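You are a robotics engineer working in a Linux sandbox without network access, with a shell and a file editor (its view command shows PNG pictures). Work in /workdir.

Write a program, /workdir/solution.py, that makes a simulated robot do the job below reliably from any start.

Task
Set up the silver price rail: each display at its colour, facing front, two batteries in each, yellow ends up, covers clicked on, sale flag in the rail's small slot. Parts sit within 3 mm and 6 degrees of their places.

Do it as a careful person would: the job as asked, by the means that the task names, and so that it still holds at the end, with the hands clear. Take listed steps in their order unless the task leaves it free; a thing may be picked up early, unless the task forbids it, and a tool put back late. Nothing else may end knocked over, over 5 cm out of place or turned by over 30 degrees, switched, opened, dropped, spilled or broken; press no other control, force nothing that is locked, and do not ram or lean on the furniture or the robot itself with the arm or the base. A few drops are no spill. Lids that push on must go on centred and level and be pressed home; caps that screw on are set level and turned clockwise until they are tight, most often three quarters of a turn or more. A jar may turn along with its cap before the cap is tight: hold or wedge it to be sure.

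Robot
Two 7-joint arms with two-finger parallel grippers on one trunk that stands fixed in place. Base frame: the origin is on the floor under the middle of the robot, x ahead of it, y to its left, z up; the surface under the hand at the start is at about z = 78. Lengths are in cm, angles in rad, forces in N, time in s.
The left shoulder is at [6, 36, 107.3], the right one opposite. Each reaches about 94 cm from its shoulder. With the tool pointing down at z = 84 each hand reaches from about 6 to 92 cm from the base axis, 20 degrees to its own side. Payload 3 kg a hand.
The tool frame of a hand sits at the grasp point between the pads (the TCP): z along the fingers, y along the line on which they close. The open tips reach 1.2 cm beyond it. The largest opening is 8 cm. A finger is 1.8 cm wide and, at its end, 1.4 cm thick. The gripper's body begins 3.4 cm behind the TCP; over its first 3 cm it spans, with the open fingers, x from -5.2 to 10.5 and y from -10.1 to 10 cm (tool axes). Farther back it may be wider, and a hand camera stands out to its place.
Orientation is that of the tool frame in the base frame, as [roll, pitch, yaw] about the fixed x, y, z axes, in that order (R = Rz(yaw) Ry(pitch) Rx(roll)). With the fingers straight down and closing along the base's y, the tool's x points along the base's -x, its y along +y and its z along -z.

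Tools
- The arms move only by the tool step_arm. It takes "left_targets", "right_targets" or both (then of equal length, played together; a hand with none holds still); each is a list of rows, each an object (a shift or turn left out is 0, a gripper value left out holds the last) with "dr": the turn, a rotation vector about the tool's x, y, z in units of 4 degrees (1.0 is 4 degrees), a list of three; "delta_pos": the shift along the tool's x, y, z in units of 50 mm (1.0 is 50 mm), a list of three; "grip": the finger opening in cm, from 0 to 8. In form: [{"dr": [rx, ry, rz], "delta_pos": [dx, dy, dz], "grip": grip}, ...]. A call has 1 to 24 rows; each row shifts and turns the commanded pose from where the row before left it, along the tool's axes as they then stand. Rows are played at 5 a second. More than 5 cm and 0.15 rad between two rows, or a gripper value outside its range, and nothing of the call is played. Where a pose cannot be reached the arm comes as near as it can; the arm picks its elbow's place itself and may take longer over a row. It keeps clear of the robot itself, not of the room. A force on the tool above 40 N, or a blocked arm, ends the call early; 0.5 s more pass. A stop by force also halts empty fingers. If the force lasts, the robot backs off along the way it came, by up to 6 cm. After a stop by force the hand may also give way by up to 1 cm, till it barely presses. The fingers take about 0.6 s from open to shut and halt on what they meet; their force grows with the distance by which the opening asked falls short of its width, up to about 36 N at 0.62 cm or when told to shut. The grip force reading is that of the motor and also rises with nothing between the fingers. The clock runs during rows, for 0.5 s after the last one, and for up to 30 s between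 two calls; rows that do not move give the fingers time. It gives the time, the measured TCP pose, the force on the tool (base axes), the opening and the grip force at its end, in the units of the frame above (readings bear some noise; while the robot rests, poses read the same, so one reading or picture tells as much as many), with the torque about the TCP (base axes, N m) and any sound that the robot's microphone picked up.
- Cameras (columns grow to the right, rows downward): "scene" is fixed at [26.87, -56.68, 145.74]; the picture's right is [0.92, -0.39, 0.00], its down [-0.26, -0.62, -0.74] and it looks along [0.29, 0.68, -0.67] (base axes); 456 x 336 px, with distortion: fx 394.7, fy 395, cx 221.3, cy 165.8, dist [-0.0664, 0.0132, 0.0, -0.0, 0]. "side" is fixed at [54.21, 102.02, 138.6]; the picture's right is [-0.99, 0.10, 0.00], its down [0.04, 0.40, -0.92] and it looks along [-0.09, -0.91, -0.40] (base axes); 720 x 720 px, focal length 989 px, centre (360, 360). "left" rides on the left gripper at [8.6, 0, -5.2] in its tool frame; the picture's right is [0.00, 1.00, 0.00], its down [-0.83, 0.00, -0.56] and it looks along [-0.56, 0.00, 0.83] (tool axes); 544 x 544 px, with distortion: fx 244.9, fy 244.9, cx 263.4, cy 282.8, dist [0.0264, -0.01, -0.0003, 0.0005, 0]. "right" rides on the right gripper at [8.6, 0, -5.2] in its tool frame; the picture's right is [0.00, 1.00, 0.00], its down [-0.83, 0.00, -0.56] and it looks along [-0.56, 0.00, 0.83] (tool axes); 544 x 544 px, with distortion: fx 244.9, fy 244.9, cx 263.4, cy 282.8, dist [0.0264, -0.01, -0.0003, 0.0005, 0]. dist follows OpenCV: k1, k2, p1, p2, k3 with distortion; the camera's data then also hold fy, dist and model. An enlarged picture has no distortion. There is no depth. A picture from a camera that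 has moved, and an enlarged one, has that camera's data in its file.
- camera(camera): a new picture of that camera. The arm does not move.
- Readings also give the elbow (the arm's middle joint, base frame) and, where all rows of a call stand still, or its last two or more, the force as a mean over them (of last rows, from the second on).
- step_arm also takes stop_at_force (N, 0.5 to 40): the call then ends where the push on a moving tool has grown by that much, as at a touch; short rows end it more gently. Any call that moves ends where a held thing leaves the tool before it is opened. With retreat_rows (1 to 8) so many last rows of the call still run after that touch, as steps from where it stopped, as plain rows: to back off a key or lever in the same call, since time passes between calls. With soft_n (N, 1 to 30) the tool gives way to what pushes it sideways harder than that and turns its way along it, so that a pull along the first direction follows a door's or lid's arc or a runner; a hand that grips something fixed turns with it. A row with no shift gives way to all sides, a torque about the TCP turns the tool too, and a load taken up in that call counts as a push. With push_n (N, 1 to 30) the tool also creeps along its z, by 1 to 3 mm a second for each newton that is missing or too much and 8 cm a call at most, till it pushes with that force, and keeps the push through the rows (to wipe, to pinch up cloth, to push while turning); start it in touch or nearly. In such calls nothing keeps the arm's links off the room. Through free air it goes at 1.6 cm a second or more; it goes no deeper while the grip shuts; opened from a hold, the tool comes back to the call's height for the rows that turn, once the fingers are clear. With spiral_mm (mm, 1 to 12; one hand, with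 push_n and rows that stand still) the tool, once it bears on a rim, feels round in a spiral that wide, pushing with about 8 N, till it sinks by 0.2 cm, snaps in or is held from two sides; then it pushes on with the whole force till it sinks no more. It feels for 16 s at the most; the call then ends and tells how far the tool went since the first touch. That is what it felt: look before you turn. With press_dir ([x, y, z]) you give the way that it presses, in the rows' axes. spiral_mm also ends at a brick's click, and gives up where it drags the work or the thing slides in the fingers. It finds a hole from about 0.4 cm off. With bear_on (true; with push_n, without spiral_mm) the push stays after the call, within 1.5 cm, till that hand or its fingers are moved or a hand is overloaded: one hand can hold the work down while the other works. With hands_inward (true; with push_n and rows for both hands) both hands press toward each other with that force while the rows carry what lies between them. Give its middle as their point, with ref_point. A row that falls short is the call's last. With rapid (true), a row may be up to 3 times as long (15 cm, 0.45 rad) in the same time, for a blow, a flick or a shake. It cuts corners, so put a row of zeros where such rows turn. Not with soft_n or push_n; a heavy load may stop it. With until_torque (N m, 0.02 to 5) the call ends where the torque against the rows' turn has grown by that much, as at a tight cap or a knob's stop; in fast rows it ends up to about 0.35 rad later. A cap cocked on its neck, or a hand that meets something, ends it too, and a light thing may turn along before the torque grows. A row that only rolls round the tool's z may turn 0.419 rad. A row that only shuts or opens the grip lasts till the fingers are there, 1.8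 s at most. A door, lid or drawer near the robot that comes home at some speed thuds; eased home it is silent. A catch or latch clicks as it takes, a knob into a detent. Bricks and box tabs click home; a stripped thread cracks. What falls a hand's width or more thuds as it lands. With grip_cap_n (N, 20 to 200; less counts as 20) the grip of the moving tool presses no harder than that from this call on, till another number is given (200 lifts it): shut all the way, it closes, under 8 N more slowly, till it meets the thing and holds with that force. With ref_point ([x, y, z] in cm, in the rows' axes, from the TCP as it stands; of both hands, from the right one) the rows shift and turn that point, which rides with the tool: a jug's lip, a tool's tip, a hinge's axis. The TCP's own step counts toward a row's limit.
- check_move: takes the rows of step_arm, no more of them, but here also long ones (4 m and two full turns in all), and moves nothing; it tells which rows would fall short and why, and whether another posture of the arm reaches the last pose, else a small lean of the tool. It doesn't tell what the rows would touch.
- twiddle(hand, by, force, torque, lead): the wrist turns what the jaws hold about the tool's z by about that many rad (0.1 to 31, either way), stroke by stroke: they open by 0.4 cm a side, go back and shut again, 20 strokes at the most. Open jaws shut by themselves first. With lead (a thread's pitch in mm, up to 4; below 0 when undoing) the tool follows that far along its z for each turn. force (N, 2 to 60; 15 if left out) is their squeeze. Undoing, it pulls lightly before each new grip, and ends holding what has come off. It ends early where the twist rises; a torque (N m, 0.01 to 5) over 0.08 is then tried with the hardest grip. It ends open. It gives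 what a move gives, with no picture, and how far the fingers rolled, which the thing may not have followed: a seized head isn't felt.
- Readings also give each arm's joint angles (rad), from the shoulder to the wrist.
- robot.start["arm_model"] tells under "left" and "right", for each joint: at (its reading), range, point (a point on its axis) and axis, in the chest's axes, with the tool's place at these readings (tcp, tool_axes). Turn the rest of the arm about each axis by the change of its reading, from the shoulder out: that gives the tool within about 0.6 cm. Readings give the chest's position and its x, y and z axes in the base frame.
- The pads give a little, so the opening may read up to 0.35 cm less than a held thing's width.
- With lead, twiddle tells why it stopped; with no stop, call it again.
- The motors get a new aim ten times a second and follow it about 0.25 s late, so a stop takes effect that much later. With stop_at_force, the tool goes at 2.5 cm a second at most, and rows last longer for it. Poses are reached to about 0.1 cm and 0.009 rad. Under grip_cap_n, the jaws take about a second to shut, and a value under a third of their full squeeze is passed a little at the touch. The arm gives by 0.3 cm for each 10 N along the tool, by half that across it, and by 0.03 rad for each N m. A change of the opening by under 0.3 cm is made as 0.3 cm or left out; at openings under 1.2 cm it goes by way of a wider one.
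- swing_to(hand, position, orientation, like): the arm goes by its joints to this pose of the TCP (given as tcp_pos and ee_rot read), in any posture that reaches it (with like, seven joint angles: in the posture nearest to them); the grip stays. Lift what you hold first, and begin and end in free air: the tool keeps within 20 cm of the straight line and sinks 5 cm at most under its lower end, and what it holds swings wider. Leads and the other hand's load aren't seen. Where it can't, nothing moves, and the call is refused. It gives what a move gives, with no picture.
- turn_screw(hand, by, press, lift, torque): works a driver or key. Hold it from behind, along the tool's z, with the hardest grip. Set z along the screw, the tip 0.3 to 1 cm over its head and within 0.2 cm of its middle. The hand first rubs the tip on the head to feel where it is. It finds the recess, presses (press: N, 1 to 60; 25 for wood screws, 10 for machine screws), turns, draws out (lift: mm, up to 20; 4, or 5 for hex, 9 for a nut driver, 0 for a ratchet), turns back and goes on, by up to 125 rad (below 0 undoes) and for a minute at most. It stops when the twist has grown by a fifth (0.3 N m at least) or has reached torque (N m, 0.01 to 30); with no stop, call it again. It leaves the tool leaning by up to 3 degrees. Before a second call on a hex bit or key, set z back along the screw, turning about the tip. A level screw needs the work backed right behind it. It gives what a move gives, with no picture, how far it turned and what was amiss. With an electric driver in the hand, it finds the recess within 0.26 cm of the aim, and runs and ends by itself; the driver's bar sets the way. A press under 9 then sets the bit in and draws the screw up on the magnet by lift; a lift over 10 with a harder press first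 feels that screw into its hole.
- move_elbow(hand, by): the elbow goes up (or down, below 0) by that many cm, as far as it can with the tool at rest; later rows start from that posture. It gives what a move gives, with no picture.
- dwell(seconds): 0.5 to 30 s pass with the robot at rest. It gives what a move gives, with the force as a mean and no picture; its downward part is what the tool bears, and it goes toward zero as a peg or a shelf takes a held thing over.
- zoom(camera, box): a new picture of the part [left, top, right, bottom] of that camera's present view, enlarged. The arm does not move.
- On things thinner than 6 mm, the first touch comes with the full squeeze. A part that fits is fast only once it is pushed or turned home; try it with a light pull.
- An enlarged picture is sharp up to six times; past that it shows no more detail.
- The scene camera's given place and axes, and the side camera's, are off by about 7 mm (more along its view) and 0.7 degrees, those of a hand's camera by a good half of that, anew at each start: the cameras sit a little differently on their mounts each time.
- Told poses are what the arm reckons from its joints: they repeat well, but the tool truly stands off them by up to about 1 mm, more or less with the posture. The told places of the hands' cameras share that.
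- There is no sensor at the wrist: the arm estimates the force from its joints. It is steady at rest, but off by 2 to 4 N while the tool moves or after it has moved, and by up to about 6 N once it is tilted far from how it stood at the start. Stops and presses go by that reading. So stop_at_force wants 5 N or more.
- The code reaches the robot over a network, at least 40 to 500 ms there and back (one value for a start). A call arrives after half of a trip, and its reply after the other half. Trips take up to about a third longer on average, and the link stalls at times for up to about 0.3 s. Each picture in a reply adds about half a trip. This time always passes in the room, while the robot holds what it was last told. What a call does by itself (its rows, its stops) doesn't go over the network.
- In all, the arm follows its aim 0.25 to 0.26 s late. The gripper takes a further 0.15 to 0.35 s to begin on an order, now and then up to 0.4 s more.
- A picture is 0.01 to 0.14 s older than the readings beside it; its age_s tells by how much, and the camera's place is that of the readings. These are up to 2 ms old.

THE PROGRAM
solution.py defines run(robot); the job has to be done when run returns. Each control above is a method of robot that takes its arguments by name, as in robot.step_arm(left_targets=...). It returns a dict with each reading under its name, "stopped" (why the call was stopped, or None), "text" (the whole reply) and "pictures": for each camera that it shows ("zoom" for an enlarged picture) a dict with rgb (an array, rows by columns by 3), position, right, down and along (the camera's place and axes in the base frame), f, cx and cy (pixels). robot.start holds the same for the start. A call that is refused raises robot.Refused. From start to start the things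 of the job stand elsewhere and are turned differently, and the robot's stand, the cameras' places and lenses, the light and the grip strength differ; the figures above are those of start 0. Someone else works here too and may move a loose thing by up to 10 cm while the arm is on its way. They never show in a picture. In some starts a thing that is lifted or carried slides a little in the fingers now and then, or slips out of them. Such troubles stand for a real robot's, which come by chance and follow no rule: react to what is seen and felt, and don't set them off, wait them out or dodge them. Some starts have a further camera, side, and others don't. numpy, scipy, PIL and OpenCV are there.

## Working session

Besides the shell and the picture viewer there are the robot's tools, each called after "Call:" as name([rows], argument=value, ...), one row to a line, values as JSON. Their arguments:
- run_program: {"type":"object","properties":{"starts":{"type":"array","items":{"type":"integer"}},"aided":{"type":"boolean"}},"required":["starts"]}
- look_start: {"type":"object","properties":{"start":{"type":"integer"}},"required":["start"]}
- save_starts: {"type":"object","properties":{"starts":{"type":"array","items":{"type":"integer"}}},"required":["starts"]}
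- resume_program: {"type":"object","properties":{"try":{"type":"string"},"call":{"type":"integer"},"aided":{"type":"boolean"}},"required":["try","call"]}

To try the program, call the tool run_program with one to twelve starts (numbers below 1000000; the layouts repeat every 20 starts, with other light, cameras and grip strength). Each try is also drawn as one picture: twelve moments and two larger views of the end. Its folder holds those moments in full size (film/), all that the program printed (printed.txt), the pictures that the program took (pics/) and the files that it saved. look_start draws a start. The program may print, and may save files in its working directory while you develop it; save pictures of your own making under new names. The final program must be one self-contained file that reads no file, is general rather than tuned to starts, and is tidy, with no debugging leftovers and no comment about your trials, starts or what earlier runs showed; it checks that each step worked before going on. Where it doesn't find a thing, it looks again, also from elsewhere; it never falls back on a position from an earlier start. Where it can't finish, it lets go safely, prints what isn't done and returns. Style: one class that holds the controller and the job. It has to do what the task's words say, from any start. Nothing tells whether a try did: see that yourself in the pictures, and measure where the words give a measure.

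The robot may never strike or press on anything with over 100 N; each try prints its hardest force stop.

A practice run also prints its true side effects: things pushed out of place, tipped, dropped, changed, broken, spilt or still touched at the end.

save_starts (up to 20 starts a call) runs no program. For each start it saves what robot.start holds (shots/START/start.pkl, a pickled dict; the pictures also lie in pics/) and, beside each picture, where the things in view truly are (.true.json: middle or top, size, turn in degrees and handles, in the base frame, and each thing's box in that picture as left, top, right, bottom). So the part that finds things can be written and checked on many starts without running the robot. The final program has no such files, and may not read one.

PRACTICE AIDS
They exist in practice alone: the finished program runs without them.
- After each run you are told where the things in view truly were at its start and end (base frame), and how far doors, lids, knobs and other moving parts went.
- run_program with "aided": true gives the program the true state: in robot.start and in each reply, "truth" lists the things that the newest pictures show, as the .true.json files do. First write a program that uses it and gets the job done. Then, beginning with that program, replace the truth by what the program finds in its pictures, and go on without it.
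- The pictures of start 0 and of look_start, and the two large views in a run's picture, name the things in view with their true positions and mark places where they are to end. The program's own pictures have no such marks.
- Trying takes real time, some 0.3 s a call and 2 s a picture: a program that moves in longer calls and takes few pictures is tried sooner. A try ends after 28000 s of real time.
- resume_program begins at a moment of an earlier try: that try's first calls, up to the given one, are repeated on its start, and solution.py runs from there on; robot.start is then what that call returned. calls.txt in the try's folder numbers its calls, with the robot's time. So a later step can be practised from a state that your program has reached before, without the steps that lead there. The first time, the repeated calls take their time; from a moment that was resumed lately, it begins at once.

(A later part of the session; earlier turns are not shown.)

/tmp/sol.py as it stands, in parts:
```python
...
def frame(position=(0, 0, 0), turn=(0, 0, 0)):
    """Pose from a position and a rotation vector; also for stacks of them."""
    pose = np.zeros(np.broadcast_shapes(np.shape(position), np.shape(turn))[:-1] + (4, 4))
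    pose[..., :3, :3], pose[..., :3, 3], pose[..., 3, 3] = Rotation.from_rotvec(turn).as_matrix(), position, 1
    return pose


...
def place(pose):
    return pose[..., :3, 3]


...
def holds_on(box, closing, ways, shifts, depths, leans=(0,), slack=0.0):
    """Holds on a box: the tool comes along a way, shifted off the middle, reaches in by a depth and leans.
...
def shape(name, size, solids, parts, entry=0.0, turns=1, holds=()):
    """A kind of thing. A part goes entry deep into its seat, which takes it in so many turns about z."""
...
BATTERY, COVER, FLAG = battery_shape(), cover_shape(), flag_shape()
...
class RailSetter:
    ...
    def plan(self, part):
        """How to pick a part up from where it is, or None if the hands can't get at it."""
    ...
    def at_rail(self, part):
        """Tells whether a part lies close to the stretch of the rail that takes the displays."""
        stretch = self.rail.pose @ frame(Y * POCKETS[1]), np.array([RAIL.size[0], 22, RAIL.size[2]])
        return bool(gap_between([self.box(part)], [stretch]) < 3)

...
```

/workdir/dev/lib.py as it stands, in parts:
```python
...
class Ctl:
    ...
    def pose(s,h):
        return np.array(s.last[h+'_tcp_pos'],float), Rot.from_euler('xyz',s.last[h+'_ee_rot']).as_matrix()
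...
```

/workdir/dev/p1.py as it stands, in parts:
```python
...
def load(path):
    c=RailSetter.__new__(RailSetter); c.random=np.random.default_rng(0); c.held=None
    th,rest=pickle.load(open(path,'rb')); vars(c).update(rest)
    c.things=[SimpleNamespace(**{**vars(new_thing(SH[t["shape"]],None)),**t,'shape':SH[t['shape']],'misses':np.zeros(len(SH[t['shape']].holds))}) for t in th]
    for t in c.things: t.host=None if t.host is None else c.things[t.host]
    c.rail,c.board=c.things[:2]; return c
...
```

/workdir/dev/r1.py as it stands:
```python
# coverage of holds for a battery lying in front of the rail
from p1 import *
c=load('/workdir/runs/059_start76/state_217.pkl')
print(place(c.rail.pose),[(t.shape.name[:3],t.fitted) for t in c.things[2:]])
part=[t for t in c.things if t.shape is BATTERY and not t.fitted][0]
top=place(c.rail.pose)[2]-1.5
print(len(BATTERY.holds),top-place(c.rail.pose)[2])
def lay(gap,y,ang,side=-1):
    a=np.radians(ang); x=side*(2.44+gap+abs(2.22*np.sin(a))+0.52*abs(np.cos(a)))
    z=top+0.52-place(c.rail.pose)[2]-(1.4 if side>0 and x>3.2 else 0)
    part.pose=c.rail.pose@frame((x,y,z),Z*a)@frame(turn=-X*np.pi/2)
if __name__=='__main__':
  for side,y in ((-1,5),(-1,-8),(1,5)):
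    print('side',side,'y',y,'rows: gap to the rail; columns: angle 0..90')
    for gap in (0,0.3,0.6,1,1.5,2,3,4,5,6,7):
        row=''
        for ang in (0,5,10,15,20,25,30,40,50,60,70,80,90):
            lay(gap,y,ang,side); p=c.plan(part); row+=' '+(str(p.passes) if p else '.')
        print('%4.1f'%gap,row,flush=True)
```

```bash
cd /workdir; cat runs/062_start84/printed.txt | cut -c1-7000; echo; echo ------; cat runs/062_start81/printed.txt | cut -c1-4000
```

```text
dR0- DROP@33 [-5. -2. 14.] refind@34 [-7.8  0.6  0.9] up0.5; dR0- DROP@55 [-4.  0. 14.] refind@56 [-1.3 -2.   2.5] up-0.0; dR1 pass@75 ok nofit dis M48 0.66 pass@88 ok; bR1; bR0- DROP@145 [-4.  2. 13.] refind@146 [-4.   0.3  0.4] up0.9; dL0- shove@158 c-16.1 [-6.5  0.6]>[-9.3  0.6] l z-0.96 refind@167 [-8.   0.6  0.9] up0.5; bL0- nofit bat M76 0.46 nograsp@183 refind@183 [-4.1  0.5  0.4] up0.8; sR1 slid 0.7; dL0- shove@223 c-15.9 [-5.2 -1.5]>[-8.  -1.5] l z-1.00 refind@232 [-7.9  0.4  0.9] up0.5; dL0- shove@244 c7.9 [-12.2  -4.7]>[-12.2  10. ] r z-0.90 refind@244 [-13.8   3.    0.4] up-0.6 ERR[ -2.69  -0.06   0.14  -0.23 124.69  62.  ]; dL0- shove@310 c-15.0 [-7.9 -7.4]>[-7.9 10.1] r z-1.00 refind@318 [-7.2  4.4  0.7] up0.4; dL0- shove@332 c-15.7 [-7.2 -3.4]>[-7.2 10.6] l z-1.00 refind@337 [-7.   4.4  0.7] up0.4; dL0- shove@349 c-5.7 [-7.  -3.4]>[-7.  10.6] l z-1.00 refind@354 [-6.7  4.6  0.6] up0.4; dL0- shove@366 c4.2 [-6.7 -3.2]>[-6.7 10.1] l z-1.00 refind@374 [-6.  14.7 -0.5] up-0.0; dL0- shove@386 c-17.5 [-6.   8.7]>[-6.  11.5] l z-1.00 refind@394 [-6.  16.6 -0.5] up-0.0; dL1 pass@415 ok pass@428 ok; bL0- DROP@463 [ -3. -13.  15.] refind@464 [ -3.7 -14.7   0.6] up1.0; bL0- DROP@485 [-4. -9. 15.] refind@486 [ -4.9 -10.5   0.6] up1.0; bL0- nofit bat M128 0.30 SLIP@505 z90.29 refind@506 [ -5.  -10.6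   0.6] up1.0; bL1 nofit bat M132 0.30; bL1 pass@547 ok pass@560 ok; cL0- DROP@595 [-4. -8. 13.] refind@596 [-6.3 -7.9 -0.6] up1.0; cR0- shove@608 c9.3 [ -8.7 -11.2]>[ -6.6 -11.8] r z-1.00 refind@618 [-5.  -7.8 -0.7] up1.0; cR0- shove@630 c8.3 [ -5.4 -14.7]>[ -5.4 -11.2] r z-0.96 refind@638 [-5.  -5.4 -0.7] up1.0; cR0- shove@650 c10.4 [ -4.6 -13.2]>[ -5.1 -10.5] r z-0.90 refind@659 [-5.  -4.8 -0.7] up1.0; cL0- shove@671 c10.4 [-6.5  1.4]>[-5.5 -4.1] l z-0.96 refind@681 [-4.7 -9.6 -0.6] up1.0; cR0- shove@693 c6.9 [-6.  -3.7]>[ -5.5 -13.4] l z-0.96 refind@701 [ -4.5 -19.   -0.7] up1.0; cR0- shove@717 c21.7 [ -2.2 -22.3]>[ -4.3 -22.8] r z-0.96 refind@725 [ -6.2 -19.   -0.6] up1.0; dL0- shove@737 c24.0 [-11.1  -4.7]>[-11.1  -1.9] l z-1.00 refind@747 [-11.    3.2  -0.1] up0.4; cR0- shove@759 c24.8 [ -6.2 -25. ]>[ -6.2 -22.2] r z-1.00 refind@769 [ -6.3 -16.7  -0.7] up1.0; cR0- shove@783 c24.9 [ -6.9 -10.7]>[ -6.9 -13.5] r z-1.00 refind@791 [ -6.4 -19.2  -0.6] up1.0; dL0- shove@803 c26.4 [-10.8  11. ]>[-10.9   8.2] l z-1.00 refind@813 [-10.9   2.9  -0.1] up0.4; dL0- shove@825 c34.6 [-10.9  -4.9]>[-10.9  -2.1] l z-1.00 refind@833 [-11.    3.2  -0.1] up0.4; cR0- shove@845 c35.5 [ -6.4 -25.2]>[ -6.4 -22.4] r z-1.00 refind@855 [ -6.4 -16.7  -0.7] up1.0; cR0- shove@869 c26.0 [ -6.3 -22.7]>[ -6.3 -19.9] r z-1.00 refind@877 [ -6.4 -14.3  -0.7] up1.0; cR0- shove@889 c7.0 [-7.  -8.3]>[ -7.  -11.8] r z-1.00 refind@897 [ -6.4 -17.4  -0.6] up1.0; dL0- shove@909 c36.3 [-10.8  11. ]>[-10.9   8.2] l z-1.00 refind@921 [-11.    2.9  -0.1] up0.4; dL0- shove@933 c44.4 [-11.   -4.9]>[-11.   -2.1] l z-1.00 refind@941 [-11.    3.2  -0.1] up0.4; dL0- shove@953 c46.2 [-10.8  11. ]>[-10.9   8.2] l z-1.00 refind@961 [-11.    2.9  -0.1] up0.4; dL0- shove@973 c54.3 [-11.   -4.9]>[-11.   -2.1] l z-1.00 refind@981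 [-11.4   3.6  -0.5] up-0.0; bR0- shove@993 c23.5 [-6.4 -1.1]>[-4.4 -3.2] r z-0.90 refind@1005 [-3.   2.2 -1.2] up-0.0; bR0- nofit bat M188 0.30 nograsp@1072 pass@1064 FAILED refind@1081 [-3.   2.4 -1.1] up-0.0; bR0- nofit bat M198 0.30 nograsp@1145 pass@1137 FAILED refind@1154 [-3.   2.7 -1.1] up-0.0; bL0- nofit bat M208 0.30 nograsp@1218 pass@1210 FAILED refind@1227 [-3.   2.9 -1.1] up-0.0; bL0- nofit bat M219 0.30 nograsp@1314 pass@1304 FAILED refind@1323 [-3.1  3.2 -1.1] up-0.0; bR0- nofit bat M229 0.30 nograsp@1406 pass@1398 FAILED refind@1415 [-3.   3.3 -1.1] up-0.0; bL0- nofit bat M239 0.30 nograsp@1479 pass@1471 FAILED refind@1488 [-3.   3.6 -1.1] up-0.0; bL0- nofit bat M250 0.30 nograsp@1571 pass@1563 FAILED refind@1580 [-3.   3.9 -1.1] up-0.0; bL0- nofit bat M257 0.30 nograsp@1615 pass@1607 FAILED refind@1624 [-3.   4.1 -1.1] up-0.0; bL0- nofit bat M264 0.30 nograsp@1657 pass@1649 FAILED refind@1666 [-3.   4.2 -1.1] up-0.0; bL0- nofit bat M271 0.30 nograsp@1701 pass@1693 FAILED refind@1710 [-3.1  4.4 -1.1] up-0.0; bL0- nofit bat M278 0.30 nograsp@1743 pass@1735 FAILED refind@1752 [-3.1  4.5 -1.1] up-0.0; bR1 nofit bat M285 0.30 pass@1779 ok pass@1792 ok; cL0- shove@1818 c22.7 [-15.9  -3. ]>[-15.9   0.5] l z-1.00 refind@1818 [-15.9   3.   -0.6] up1.0; cR0- shove@1832 c2.3 [-16.5   8.4]>[-16.5   4.2] r z-1.00 refind@1842 [-15.8  -0.9  -0.7] up1.0; cR1; dL0- shove@1882 c-1.5 [-6.6  7. ]>[-8.9  8.5] l z-1.00 refind@1894 [-12.5   3.5  -0.5] up-0.0; dL1 pass@1913 ok pass@1926 ok; bL1; bL0- DROP@1985 [-2. 12. 15.] refind@1986 [-3.  10.5  0.7] up1.0; cR0- shove@1998 c12.5 [ -6.6 -11.4]>[ -6.4 -21.2] r z-1.00 refind@2008 [ -6.3 -26.8  -0.6] up1.0; cR1; bL0- shove@2049 c17.4 [-4.  14.4]>[-4.  11.6] r z-0.96 refind@2057 [-3.6  7.8 -1. ] up-0.0; bL0- shove@2072 c-11.7 [-5.3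  4. ]>[-4.9  6.8] l z-0.90 refind@2081 [-3.4  8.4 -1. ] up-0.0; bL1 nofit bat M367 0.35 pass@2100 ok pass@2113 ok; cL0- DROP@2148 [-4. 12. 13.] refind@2149 [-6.8 12.8 -0.6] up1.0; cL0- shove@2163 c-15.4 [-4.6  8.2]>[-10.2   9.2] l z-0.90 refind@2172 [-10.4  14.1  -0.6] up1.0; cL1; The price rail is set up.
real 11364 cpu 1538 pics 719

------
dL1; dL1; dL0- DROP@75 [-4.  1. 15.] refind@76 [-4.4 -0.3  1.8] up1.0; dL1; bL1; bL1; bL1; bL0- DROP@177 [-3.  1. 13.] refind@178 [-4.2 -0.6  0.8] up1.0; bL1 nofit bat M103 0.30; bL0- DROP@222 [-5. -3. 13.] refind@223 [-6.  -5.2  0.7] up1.0; bL0- SLIP@242 z87.06 refind@243 [-6.1 -6.4  0.7] up1.0; bL0- SLIP@264 z94.24 refind@265 [-5.3 -3.8  0.7] up1.0; bL1 nofit bat M125 0.30; bL1; cL1; cL0- DROP@353 [-6.  3. 11.] refind@354 [-7.5  3.  -0.5] up1.0; cL2; cL0- shove@398 c1.5 [-5.1 -0.4]>[-10.4  -0.1] l z-0.90 refind@405 [-9.1  3.2 -0.9] up0.9; cL0- shove@417 c-1.5 [-6.7  6.6]>[-8.8  7.1] l z-1.00 refind@423 [-8.9  3.3 -1.4] up1.0; cL0- shove@437 c1.6 [-6.5  3.3]>[-10.    3.3] l z-0.96 refind@444 [-9.2  3.3 -1. ] up0.9; sL1; cL0- shove@476 c2.7 [-9.1 -2.9]>[-9.2 11.8] l z-1.00 refind@481 [-9.2  3.1 -1. ] up0.9; cL0- shove@493 c2.9 [-11.9   6.4]>[-8.6  7.1] l z-1.00 refind@499 [-9.   3.1 -1. ] up0.9; cL0- shove@511 c3.0 [-11.7  -0.3]>[-9.  -0.9] l z-1.00 refind@518 [-8.9  3.1 -0.9] up0.5; cL0- shove@530 c10.2 [-6.2  6.6]>[-12.7   5.8] l z-0.96 refind@538 [-14.4   2.3  -0.4] up0.0; cR1 STOP@568  stop); the commanded pose is now the measured one STOP@570  stop); the commanded pose is now the measured one pass@557 ok slid 1.1 pass@570 ok pass@583 ok nofit dis M208 0.50 nofit dis M210 0.49; The price rail is set up.
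real 2721 cpu 249 pics 208
```

```bash
cd /workdir/dev; cat off.py; cat r5.py; cat r6.py; cat ed.py; ls ../runs/062_start85 | tr '\n' ' '
```

```text
import sys,pickle,time,numpy as np,cv2
from types import SimpleNamespace
src=''.join(open('/workdir/dev/src/'+f).read() for f in ('a_head.py','b_ctl.py','c_vis.py','d_job.py') if __import__('os').path.exists('/workdir/dev/src/'+f))
open('/tmp/sol.py','w').write(src); sys.path.insert(0,'/tmp')
from sol import *
np.set_printoptions(precision=2,suppress=True,linewidth=200)
NAMES={'display':'price display','battery':'battery','cover':'battery cover','sale flag':'sale flag','rail':'price rail','parts board':'parts board'}
def err(th,truth):
    T=[t for t in truth if t['name']==NAMES[th.shape.name]]
    if not T: return None
    t=min(T,key=lambda t:norm(place(th.pose)-t['centre']))
    return np.r_[place(th.pose)-t['centre'],(np.degrees(heading(th.pose))-t['yaw']-90+90)%180-90,np.degrees(np.arccos(min(1,th.pose[2,2])))]
def draw(s,view,things,k=1,window=0.05):
    im=np.clip(view.image*170,0,255).astype(np.uint8)[...,::-1]; im=cv2.resize(im,None,fx=k,fy=k,interpolation=cv2.INTER_CUBIC)
    for th in things:
        m=s.match(th,th.pose,view,window)
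        if not m: continue
        px,_=s.project(s.camera(view),view.lens,apply(th.pose,m.points))
        for a,b in zip(px,m.pixels):
            cv2.circle(im,tuple(((b+.5)*k*16-8).astype(int).tolist()),12,(0,0,255),-1,cv2.LINE_AA,4)
            cv2.circle(im,tuple(((a+.5)*k*16-8).astype(int).tolist()),12,(0,255,0),-1,cv2.LINE_AA,4)
    return im
from r1 import *
zt=top-place(c.rail.pose)[2]
for y in (4.5,-2.5):
  for lean in (0.12,0.16,0.2,0.25,0.3):
    print('y',y,'lean',lean)
    for dyaw in (0,0.05,0.1):
        row=[]
        for x in np.arange(-3.4,-4.6,-0.15):
            t=c.rail.pose@backed(tool_pose((x,y,zt+0.14+0.9*lean),np.pi+dyaw)@frame(turn=Y*lean),FINGERTIP)
            b=hand_boxes(t,5.44)
            w=min((float(gap_between([bb],c.solids(o))),k,o.shape.name[0]) for k,bb in enumerate(b) for o in c.things if o is not part and o is not c.board)
            row.append('%5.2f/%-2d%s'%w)
        print('  %.2f'%dyaw,*row)
print(np.arange(-3.4,-4.6,-0.15),t[:3,2],t[:3,0])
from p1 import *
import glob
for run,calls in (('059_start68',None),('059_start73',None),('056_start53',None)):
    fs=sorted(glob.glob(f'/workdir/runs/{run}/state_*'),key=lambda f:int(f.split('_')[-1][:-4])); last=None; n=0
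    for f in fs:
        c=load(f); Ri=inv(c.rail.pose)
        for t in c.things:
            if t.shape is DISPLAY and not t.fitted and 0.2<abs(t.pose[2,2])<0.95 and c.at_rail(t):
                key=(tuple(place(t.pose).round(0)),sum(o.fitted for o in c.things if o.shape is DISPLAY))
                if key==last: continue
                last=key; n+=1
                if n not in (1,2,3,7,8): continue
                t.shoves=[]; pl=c.plan(t); p=c.plan_shove(t)
                print(run,f.split('_')[-1],place(Ri@t.pose),'up %.2f'%t.pose[2,2],'fitted',[round(place(Ri@o.pose)[1]) for o in c.things if o.shape is DISPLAY and o.fitted],'plan',bool(pl),end=' ')
                if p.cost==np.inf: print('none'); continue
                a,b=Ri@p.path[0],Ri@p.path[-1]; print('c%.1f'%p.cost,p.hand[0],place(a),'>',place(b)[:2],'z',a[:3,2],'yaw %.2f'%tool_yaw(a),flush=True)
class F:
    """with F('src/x.py') as f: f.rep(a,b); f.between(a,b,new)"""
    def __init__(s,p): s.p='/workdir/dev/'+p
    def __enter__(s): s.s=open(s.p).read(); return s
    def __exit__(s,e,*a):
        if e is None: open(s.p,'w').write(s.s)
    def rep(s,a,b):
        assert a in s.s,a
        s.s=s.s.replace(a,b,1)
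    def between(s,a,b,new):
        i=s.s.index(a); j=s.s.index(b,i) if b else len(s.s); s.s=s.s[:i]+new+s.s[j:]
calls.txt film film.png log.pkl log.txt pics printed.txt solution.py state_1014.pkl state_1043.pkl state_117.pkl state_137.pkl state_155.pkl state_172.pkl state_194.pkl state_216.pkl state_237.pkl state_24.pkl state_259.pkl state_281.pkl state_306.pkl state_378.pkl state_425.pkl state_450.pkl state_472.pkl state_492.pkl state_520.pkl state_53.pkl state_540.pkl state_586.pkl state_608.pkl state_634.pkl state_660.pkl state_683.pkl state_703.pkl state_723.pkl state_75.pkl state_751.pkl state_771.pkl state_797.pkl state_822.pkl state_859.pkl state_887.pkl state_912.pkl state_934.pkl state_946.pkl state_958.pkl state_97.pkl state_970.pkl state_990.pkl 
```

```bash
cd /workdir; grep -n "" runs/062_start84/log.txt | sed -n "$(grep -n 'FIT battery' runs/062_start84/log.txt | awk -F'call ' '{split($2,a," "); if (a[1]>=1550 && a[1]<=1610) print $0}' | head -1 | cut -d: -f1),+45p" | cut -c1-220; echo; grep -n "" runs/062_start81/log.txt | sed -n "$(grep -n 'FIT cover' runs/062_start81/log.txt | tail -1 | cut -d: -f1),+50p" | cut -c1-220
```

```text
1377:FIT battery [59.54  9.69 79.8 ] call 1551 r passes 2 at [-1.01  0.3   0.  ] way [ 0.97 -0.25  0.  ] cl [ 0.  0. -1.] c 0.8
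1378:  step 1552 l 3 [59.59, 9.74, 102.05] F [-0.7, -0.5, 0.9] w 2.21 q [-0.7  0.7  1.4  1.9 -0.6  1.2 -1.9]  
1379:  step 1553 l 24 [35.95, 45.95, 109.97] F [-1.9, 0.0, -0.7] w 2.21 q [-2.5  1.1  2.4  2.6 -0.7  1.5  0.3]  
1380:  step 1554 r 6 [50.0, -29.9, 109.97] F [0.6, -0.9, 1.7] w 5.33 q [-2.   0.5  2.3  2.3 -0.4  1.2  0.5]  
1381:  call 1555 swing_to [ 0.12 -0.34  0.02  2.35  0.    1.12  0.13] None
1382:  step 1556 r 24 [54.74, 5.28, 95.37] F [3.6, -0.6, 2.5] w 6.42 q [ 0.5  0.3  0.3  2.  -0.4  0.7 -1.8]  
1383:  step 1557 r 3 [55.3, 9.71, 93.62] F [2.2, -0.7, 1.1] w 6.42 q [ 0.5  0.5  0.3  1.8 -0.5  0.7 -2.1]  
1384:   M249 battery  [1558] r 0.81 moved [ 0.12  0.11  0.09 -0.09  0.06  0.1 ] err [ 0.16  0.1  -0.    0.   90.64 90.  ] 
1385:  step 1559 r 3 [58.32, 9.79, 82.24] F [2.4, -0.7, 1.7] w 6.42 q [ 0.6  0.7  0.2  1.7 -0.6  0.6 -2. ]  
1386:   M250 battery  [1560] r 0.30 FAIL 
1387:   M251 battery  [1558, 1560] r 0.55 moved [ 0.   -0.    0.02 -0.06  0.09  0.02] err [ 0.17  0.1   0.02  0.   90.71 90.  ] 
1388:  step 1561 r 6 [58.52, 9.75, 80.92] F [0.7, 0.6, 1.9] w 6.42 q [ 0.6  0.8  0.2  1.7 -0.6  0.5 -2. ]  
1389:  step 1562 r 1 [58.52, 9.74, 80.92] F [0.5, 0.7, 1.9] w 4.32 q [ 0.6  0.8  0.2  1.7 -0.6  0.6 -2. ]  
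1390:  step 1563 r 9 [55.31, 9.8, 93.82] F [3.1, -1.9, 0.0] w 4.32 q [ 0.5  0.5  0.3  1.8 -0.5  0.7 -2. ]  
1391:   M252 battery HELD [1564] r 0.89 moved [-0.14  0.01  0.01  0.58 -0.53  0.78] err [ 0.15  0.08 -0.02  0.   90.09 90.  ] [ 0.73 -0.09  1.21]
1392:NEXT l passes 1 at [ 0.82  0.   -1.4 ] way [-1.  0.  0.] cl [ 0. -1.  0.] c 1.4
1393:  step 1565 r 14 [54.4, 0.41, 104.0] F [2.2, 0.5, -1.1] w 4.32 q [-0.9  1.4  1.6  2.4  0.6  0.  -3. ]  
1394:  step 1566 l 15 [52.1, 22.11, 103.96] F [0.1, 1.8, 1.8] w 2.21 q [-1.6  1.6  1.5  2.6 -0.2  0.6 -0.8]  
1395:  step 1567 l 4 [53.61, 9.35, 102.98] F [-0.4, 1.5, 1.7] w 2.21 q [-1.2  1.6  1.5  2.5 -0.1  0.2 -0.9]  
1396:   M253 battery  [1568] r 0.91 moved [-0.08 -0.13 -0.15  0.47  0.75 -0.43] err [-0.05 -0.1  -0.03  0.   39.75 40.  ] 
1397:  step 1569 l 2 [53.95, 3.69, 102.47] F [0.5, 1.3, 1.3] w 2.21 q [-1.1  1.5  1.5  2.5 -0.1  0.1 -0.8]  
1398:   M254 battery  [1570] r 0.90 moved [ 0.02  0.01 -0.05 -0.02 -0.03 -0.15] err [-0.03  0.01 -0.09  0.   39.72 40.  ] 
1399:  step 1571 l 6 [54.05, 2.92, 102.4] F [0.6, 2.0, 0.3] w 2.21 q [-1.   1.5  1.5  2.4 -0.1  0.1 -0.8] ft hand): the force on the tool changed by as much 
1400:  step 1572 l 1 [54.06, 2.92, 102.39] F [0.3, 2.0, 0.1] w 2.21 q [-1.   1.5  1.5  2.4 -0.1  0.1 -0.8]  
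1401:  step 1573 l 7 [52.89, 16.78, 103.65] F [1.7, 1.4, 1.2] w 2.21 q [-1.5  1.5  1.5  2.6 -0.1  0.4 -0.8]  
1402:  step 1574 l 1 [52.89, 16.8, 103.67] F [1.5, 2.3, 0.9] w 2.21 q [-1.5  1.5  1.5  2.6 -0.1  0.4 -0.8]  
1403:  step 1575 l 15 [36.02, 46.03, 110.22] F [-0.4, 0.3, 1.2] w 2.21 q [-2.5  1.1  2.4  2.6 -0.6  1.5  0.3]  
1404:  step 1576 r 15 [55.56, 10.06, 93.75] F [2.3, 0.6, 2.6] w 4.32 q [ 0.5  0.5  0.3  1.8 -0.5  0.8 -2.1]  
1405:  step 1577 r 24 [58.3, 9.93, 82.34] F [2.6, -0.8, 1.4] w 4.32 q [ 0.6  0.7  0.2  1.7 -0.5  0.6 -2. ]  
1406:  step 1578 r 6 [58.54, 9.99, 80.98] F [-2.0, -2.3, 3.1] w 4.32 q [ 0.6  0.8  0.2  1.7 -0.5  0.6 -2. ]  
1407:  step 1579 r 1 [58.55, 9.98, 80.98] F [2.0, -1.2, 0.8] w 5.33 q [ 0.6  0.8  0.2  1.7 -0.5  0.6 -2. ]  
1408:  step 1580 r 4 [55.56, 10.29, 93.78] F [1.9, 1.0, -0.7] w 5.33 q [ 0.5  0.5  0.3  1.8 -0.4  0.8 -2.1]  
1409:  step 1581 r 3 [55.53, 10.24, 102.02] F [2.3, -0.7, 0.5] w 5.33 q [ 0.5  0.4  0.3  1.7 -0.4  0.9 -2.1]  
1410:  step 1582 r 24 [38.18, -39.79, 108.98] F [3.3, 0.6, -0.6] w 5.33 q [-0.1 -0.8  0.   2.7  0.   1.2 -0.5]  
1411:  step 1583 r 3 [36.03, -46.03, 109.84] F [1.7, -0.3, 2.2] w 5.33 q [-0.3 -0.8 -0.   2.7 -0.   1.2 -0.3]  
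1412:  step 1584 l 6 [50.0, 29.9, 109.94] F [-0.6, 2.4, -0.3] w 2.21 q [-2.   0.6  2.2  2.3 -0.4  1.2  0.5]  
1413:  call 1585 swing_to [ 0.12 -0.33  0.02  2.35  0.01  1.13  0.14] None
1414:  step 1586 l 7 [63.31, 9.72, 101.74] F [-0.9, 0.1, 0.4] w 2.21 q [0.3 0.5 0.2 1.5 0.  1.4 0.4]  
1415:  step 1588 l 6 [54.95, 12.44, 101.5] F [-0.5, 0.6, -0.6] w 2.21 q [ 0.2  0.   0.2  2.2  0.   0.8 -0.1]  
1416:  step 1590 l 14 [59.59, 9.72, 93.58] F [-1.5, 1.6, 0.4] w 2.21 q [ 0.4  0.3  0.1  2.  -0.2  0.8  1.7]  
1417:  step 1592 l 10 [59.32, 9.92, 93.73] F [-1.7, -0.5, -1.8] w 2.21 q [ 0.2  0.3  0.2  2.1 -0.2  0.7  0.6]  
1418:  step 1594 l 12 [59.51, 10.05, 93.63] F [-0.4, 1.0, 0.1] w 2.21 q [-0.   0.3  0.5  2.1 -0.1  0.7 -0.9]  
1419:  step 1596 l 12 [59.74, 9.98, 93.87] F [-2.5, 0.7, -0.3] w 2.21 q [-0.2  0.4  0.7  2.  -0.2  0.9 -2.2]  
1420:   M255 battery  [1591, 1593, 1595, 1597] r 0.70 moved [-0.01 -0.    0.02 -1.43 -0.69 -0.66] err [ 0.04  0.02 -0.1   0.   90.63 90.  ] 
1421:FIT END False 0 ['swing_to@1555', 'nofit bat M250 0.30', 'nograsp@1571', 'pass@1563 FAILED', 'swing_to@1585', 'refind@1580 [-3.   3.9 -1.1] up-0.0']
1422:FIT battery [59.54  9.92 79.8 ] call 1597 r passes 2 at [-1.01  0.3   0.  ] way [ 0.97 -0.25  0.  ] cl [ 0.  0. -1.] c 0.8

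606:FIT cover [48.11 18.27 80.44] call 550 l passes 2 at [0.65 3.   0.  ] way [-1.  0.  0.] cl [ 0.  0. -1.] c 3.0
607:  step 551 l 13 [47.41, 21.18, 93.55] F [0.7, -1.5, -0.1] w 4.0 q [ 0.2 -0.1  0.1  2.6  0.   0.7 -1. ]  
608:   M194 cover  [552] r 0.90 moved [ 0.09 -0.05 -0.11 -0.55 -0.88 -0.29] err [ 0.1  -0.08 -0.17  0.96 89.99 90.  ] 
609:  step 553 l 3 [47.46, 21.15, 83.27] F [1.3, -0.7, -0.6] w 4.0 q [ 0.2  0.2  0.1  2.6 -0.1  0.4 -1. ]  
610:   M195 cover  [554] r 0.92 moved [-0.03  0.04  0.04  0.15 -0.13  0.06] err [ 0.06 -0.04 -0.14  0.9  90.15 90.  ] 
611:  step 555 l 8 [47.52, 21.15, 80.98] F [0.8, 0.1, 1.1] w 4.0 q [ 0.2  0.3  0.1  2.6 -0.1  0.3 -1. ]  
612:  step 556 l 1 [47.52, 21.15, 80.98] F [0.8, 0.1, 1.0] w 1.66 q [ 0.2  0.3  0.1  2.6 -0.1  0.3 -1. ]  
613:  step 557 l 9 [47.55, 21.18, 94.01] F [0.6, 0.4, -0.9] w 1.63 q [ 0.2 -0.1  0.1  2.6  0.   0.7 -1. ]  
614:   M196 cover HELD [558] r 0.89 moved [ 0.35  0.03  0.19  1.25 -3.11 -0.11] err [ 0.02 -0.07 -0.13  0.26 93.47 94.  ] [-3.01  0.32  0.44]
615:NEXT r passes 1 at [ 0. -3.  0.] way [0. 1. 0.] cl [1. 0. 0.] c 0.0
616:  step 559 l 9 [54.95, 13.94, 101.54] F [0.5, -0.1, -0.6] w 1.62 q [ 0.3  0.  -0.   2.3  1.   0.9 -2. ]  
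617:  step 560 r 12 [55.42, -4.82, 119.31] F [-0.1, -0.8, -0.5] w 3.4 q [-0.  -0.1  0.4  2.   0.9  1.1 -0.1]  
618:  step 561 r 4 [55.28, 4.43, 110.35] F [1.8, -0.3, -1.6] w 3.4 q [ 0.1  0.1  0.5  2.   0.9  0.8 -0.1]  
619:   M197 cover  [562] r 0.83 moved [ 0.22  0.32  0.02 -0.12 -1.45 -2.1 ] err [ 0.21  0.21 -0.12 45.84 93.89 92.  ] 
620:  step 563 r 2 [55.36, 7.59, 107.67] F [0.6, -0.8, -0.4] w 3.4 q [ 0.1  0.2  0.5  2.   0.9  0.6 -0.1]  
621:   M198 cover  [564] r 0.77 moved [-0.03 -0.07  0.02  0.   -0.08 -0.64] err [ 0.18  0.14 -0.11 45.2  93.97 92.  ] 
622:  step 565 r 9 [55.39, 9.75, 105.63] F [0.1, -0.5, -1.3] w 3.4 q [ 0.2  0.3  0.5  2.   0.9  0.5 -0.1]  
623:  step 566 r 1 [55.41, 9.71, 105.58] F [0.9, -2.1, -1.5] w 2.2 q [ 0.2  0.2  0.5  2.   0.9  0.5 -0.1]  
624:  step 567 l 1 [54.75, 13.88, 101.61] F [-6.2, 1.3, 3.0] w 2.78 q [ 0.3  0.  -0.   2.3  1.   0.9 -2. ]  
625:  step 568 l 8 [54.1, 15.67, 103.42] F [-3.1, 1.3, 0.0] w 2.83 q [ 0.2 -0.1 -0.   2.3  0.9  1.  -2. ] ft hand): the force on the tool passed its limit a 
626:  step 569 l 1 [54.17, 15.49, 103.33] F [-0.4, -0.5, -1.4] w 2.86 q [ 0.2 -0.1 -0.   2.3  0.9  1.  -2. ]  
627:  step 570 l 15 [51.48, 18.23, 103.92] F [-6.8, 7.0, -2.8] w 2.83 q [ 0.2 -0.2 -0.   2.4  0.8  1.  -1.7] ft hand): the force on the tool passed its limit a 
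628:   M199 cover HELD [571] r 0.81 moved [-0.5   0.95 -0.35  2.79  7.06  9.43] err [ 0.22  0.24 -0.15 33.69 86.85 86.  ] [0.59 0.28 3.92]
629:NEXT l passes 1 at [0. 3. 0.] way [ 0. -1.  0.] cl [-1.  0.  0.] c 0.0
630:  step 572 r 10 [55.47, 6.81, 103.14] F [1.8, -0.5, -1.1] w 2.14 q [-0.2  0.4  0.7  2.1  1.9  1.1 -2. ]  
631:  step 573 l 10 [53.35, 33.26, 101.37] F [0.2, -0.1, -1.6] w 3.37 q [-0.1  0.3 -0.3  2.3  1.4  1.9 -2. ]  
632:  step 574 l 4 [54.29, 20.68, 102.25] F [-0.9, -0.1, -1.9] w 3.37 q [ 0.   0.2 -0.2  2.4  1.6  1.7 -2. ]  
633:   M200 cover  [575] r 0.86 moved [-0.25 -0.29 -0.85 -8.93  1.31  3.25] err [  0.06  -0.11  -0.12  37.81 140.8  141.  ] 
634:  step 576 l 2 [54.11, 16.26, 100.9] F [-1.2, 0.8, -0.1] w 3.37 q [ 0.1  0.3 -0.1  2.4  1.8  1.8 -2. ]  
635:   M201 cover  [577] r 0.92 moved [ 0.02 -0.05  0.08  0.88 -0.06 -0.55] err [  0.09  -0.16  -0.05  35.06 141.22 141.  ] 
636:  step 578 l 10 [54.56, 13.24, 101.64] F [1.0, 1.3, -1.8] w 3.37 q [ 0.1  0.3 -0.1  2.4  1.8  1.7 -2. ]  
637:  step 579 l 1 [54.55, 13.26, 101.66] F [-1.4, 0.6, -1.7] w 2.2 q [ 0.1  0.3 -0.1  2.4  1.8  1.7 -2. ]  
638:  step 580 r 1 [55.5, 6.74, 103.12] F [1.4, -0.9, 0.0] w 3.34 q [-0.2  0.4  0.7  2.1  1.9  1.1 -2. ]  
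639:  step 581 r 8 [54.33, -7.17, 102.41] F [1.6, -0.2, -1.2] w 3.34 q [-0.4  0.3  0.6  2.3  1.8  1.4 -2. ]  
640:  step 582 r 1 [54.37, -7.16, 102.41] F [2.0, -0.3, -1.7] w 3.34 q [-0.4  0.3  0.6  2.3  1.8  1.4 -2. ]  
641:  step 583 r 16 [35.98, -46.0, 110.05] F [1.9, 0.8, -1.1] w 3.34 q [-0.9 -0.9  0.5  2.7  0.4  1.3 -0.7]  
642:   M202 cover HELD [584] r 0.91 moved [ 0.01 -0.03 -0.02 -0.49  0.05 -0.11] err [  0.08  -0.19  -0.    35.99 140.97 141.  ] [0.01 0.06 2.94]
643:NEXT r passes 0 at [0.  0.  0.8] way [ 0.  0. -1.] cl [-1.  0.  0.] c 0.0
644:  step 585 l 8 [52.87, 24.79, 99.06] F [-1.0, -0.7, -1.7] w 2.2 q [-0.   0.3 -0.2  2.4  1.6  1.9 -2.1]  
645:  step 586 l 22 [55.38, 13.67, 105.6] F [-0.4, -0.8, -2.7] w 2.2 q [ 0.2 -0.   0.   2.3  1.   1.   1.2]  
646:  step 587 r 15 [55.3, -3.11, 118.22] F [0.9, -4.0, -2.8] w 3.34 q [-0.3 -0.1  0.7  2.   0.9  1.1 -1.6]  
647:  step 588 r 4 [55.33, 6.06, 108.99] F [-1.4, -0.9, -1.1] w 3.34 q [-0.2  0.2  0.8  2.   0.8  0.7 -1.6]  
648:   M203 cover  [589] r 0.94 moved [ 0.18  0.21  0.1  -0.56  0.3  -0.05] err [ 0.12  0.06 -0.05  0.25 44.4  45.  ] 
649:  step 590 r 2 [55.47, 9.77, 105.66] F [0.9, 0.9, 0.3] w 3.34 q [-0.1  0.3  0.8  2.   0.7  0.6 -1.5]  
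650:   M204 cover  [591] r 0.87 moved [ 0.02  0.04 -0.05  0.72  0.09  0.02] err [ 0.04  0.1  -0.1   0.23 45.12 45.  ] 
651:  step 592 r 8 [55.52, 11.13, 104.22] F [0.6, -0.6, -0.5] w 3.34 q [-0.1  0.4  0.8  2.   0.7  0.5 -1.5]  
652:  step 593 r 1 [55.52, 11.12, 104.22] F [0.6, -0.6, -0.5] w 2.14 q [-0.1  0.4  0.8  2.   0.7  0.5 -1.5]  
653:  step 594 l 1 [55.39, 13.68, 105.59] F [-0.3, -0.6, -1.7] w 3.4 q [ 0.2 -0.   0.   2.3  1.   1.   1.2]  
654:  step 595 l 7 [55.32, 23.62, 115.38] F [-0.4, -0.5, -1.7] w 3.4 q [ 0.1 -0.2 -0.1  2.2  0.8  1.3  1.3]  
655:  step 596 l 1 [55.32, 23.62, 115.39] F [-0.4, -0.5, -1.6] w 3.4 q [ 0.1 -0.2 -0.1  2.2  0.8  1.3  1.3]  
656:  step 597 l 15 [36.03, 46.03, 110.05] F [0.3, 0.2, -1.1] w 3.4 q [ 0.  -0.8 -0.3  2.7 -0.2  1.3 -0.1]  
```

```bash
cd /workdir/dev; cat > r7.py <<'E'
from p1 import *
import sol
c=load('/workdir/runs/062_start85/state_608.pkl'); Ri=inv(c.rail.pose)
part=[t for t in c.things if t.shape is BATTERY and not t.fitted and c.at_rail(t)][0]
print(place(Ri@part.pose),[ (t.shape.name[0],place(Ri@t.pose).round(1).tolist()) for t in c.things if t.fitted])
base=BATTERY.holds; whole=((0,0,0),(1.04,1.04,4.44))
def withh(extra):
    BATTERY.holds=np.concatenate([base,np.array(extra,base.dtype)]) if extra else base
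    part.misses=np.zeros(len(BATTERY.holds))
z=place(Ri@part.pose)[2]
for name,extra in (('none',[]),('.25',holds_on(whole,Y,(-Z,Z),(0,),(0.9,),(0.25,-0.25))),('.25 .4',holds_on(whole,Y,(-Z,Z),(0,),(0.9,0.4),(0.25,-0.25))),('.25 deep',holds_on(whole,Y,(-Z,Z),(0,),(0.9,1.8),(0.25,-0.25))),('.35',holds_on(whole,Y,(-Z,Z),(0,),(0.9,),(0.35,-0.35))),('.15',holds_on(whole,Y,(-Z,Z),(0,),(0.9,),(0.15,-0.15)))):
    withh(extra); print(name,len(BATTERY.holds))
    for x in (-2.98,-3.2,-3.5,-3.9):
        row=[]
        for y in (-9,-6,-2.5,0,2,4.5,7.5,11,14):
            part.pose=c.rail.pose@frame((x,y,z)); p=c.plan(part); row.append('-' if not p else f'{p.hand[0]}{p.passes}')
        print('  ',x,*['%3s'%r for r in row],flush=True)
E
time python3 r7.py
```

```text
[-3.4   2.05  0.72] [('d', [-0.0, -7.5, 3.5]), ('d', [0.0, 2.5, 3.5]), ('d', [-0.0, 12.5, 3.5]), ('b', [-0.0, 0.6, 5.7]), ('b', [-0.1, -5.5, 5.8]), ('b', [-0.0, 4.5, 5.8]), ('b', [-0.1, -9.5, 5.8]), ('c', [-0.0, -7.5, 7.4]), ('c', [0.0, 2.5, 7.2])]
none 178
   -2.98   -   -   -   -   -   -   -   -   -
   -3.2  l2  l2  l2   -   -   -   -   -   -
   -3.5  l2  l2  l2   -   -   -  l0  l0  l0
   -3.9  l2  l2  l2   -   -   -  l0  l0  l0
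.25 186
   -2.98   -   -   -   -   -   -   -   -   -
   -3.2  l2  l2  l2   -   -   -   -   -   -
   -3.5  l2  l2  l2  l2  l2  l2  l0  l0  l0
   -3.9  l2  l2  l2   -   -   -  l0  l0  l0
.25 .4 194
   -2.98  l2  l2  l2  l2  l2  l2  l2  l2  l2
   -3.2  l2  l2  l2  l2  l2  l2  l2  l2  l2
   -3.5  l2  l2  l2  l2  l2  l2  l0  l0  l0
   -3.9  l2  l2  l2  l2  l2  l2  l0  l0  l0
.25 deep 194
   -2.98   -   -   -   -   -   -   -   -   -
   -3.2  l2  l2  l2   -   -   -   -   -   -
   -3.5  l2  l2  l2  l2  l2  l2  l0  l0  l0
   -3.9  l2  l2  l2   -   -   -  l0  l0  l0
.35 186
   -2.98   -   -   -   -   -   -   -   -   -
   -3.2  l2  l2  l2   -   -   -   -   -   -
   -3.5  l2  l2  l2  l2  l2  l2  l0  l0  l0
   -3.9  l2  l2  l2  l2  l2  l2  l0  l0  l0
.15 186
   -2.98   -   -   -   -   -   -   -   -   -
   -3.2  l2  l2  l2   -   -   -   -   -   -
   -3.5  l2  l2  l2  l2  l2  l2  l0  l0  l0
   -3.9  l2  l2  l2  l2  l2  l2  l0  l0  l0
real	3m9.354s
user	2m55.861s
sys	0m9.979s
```

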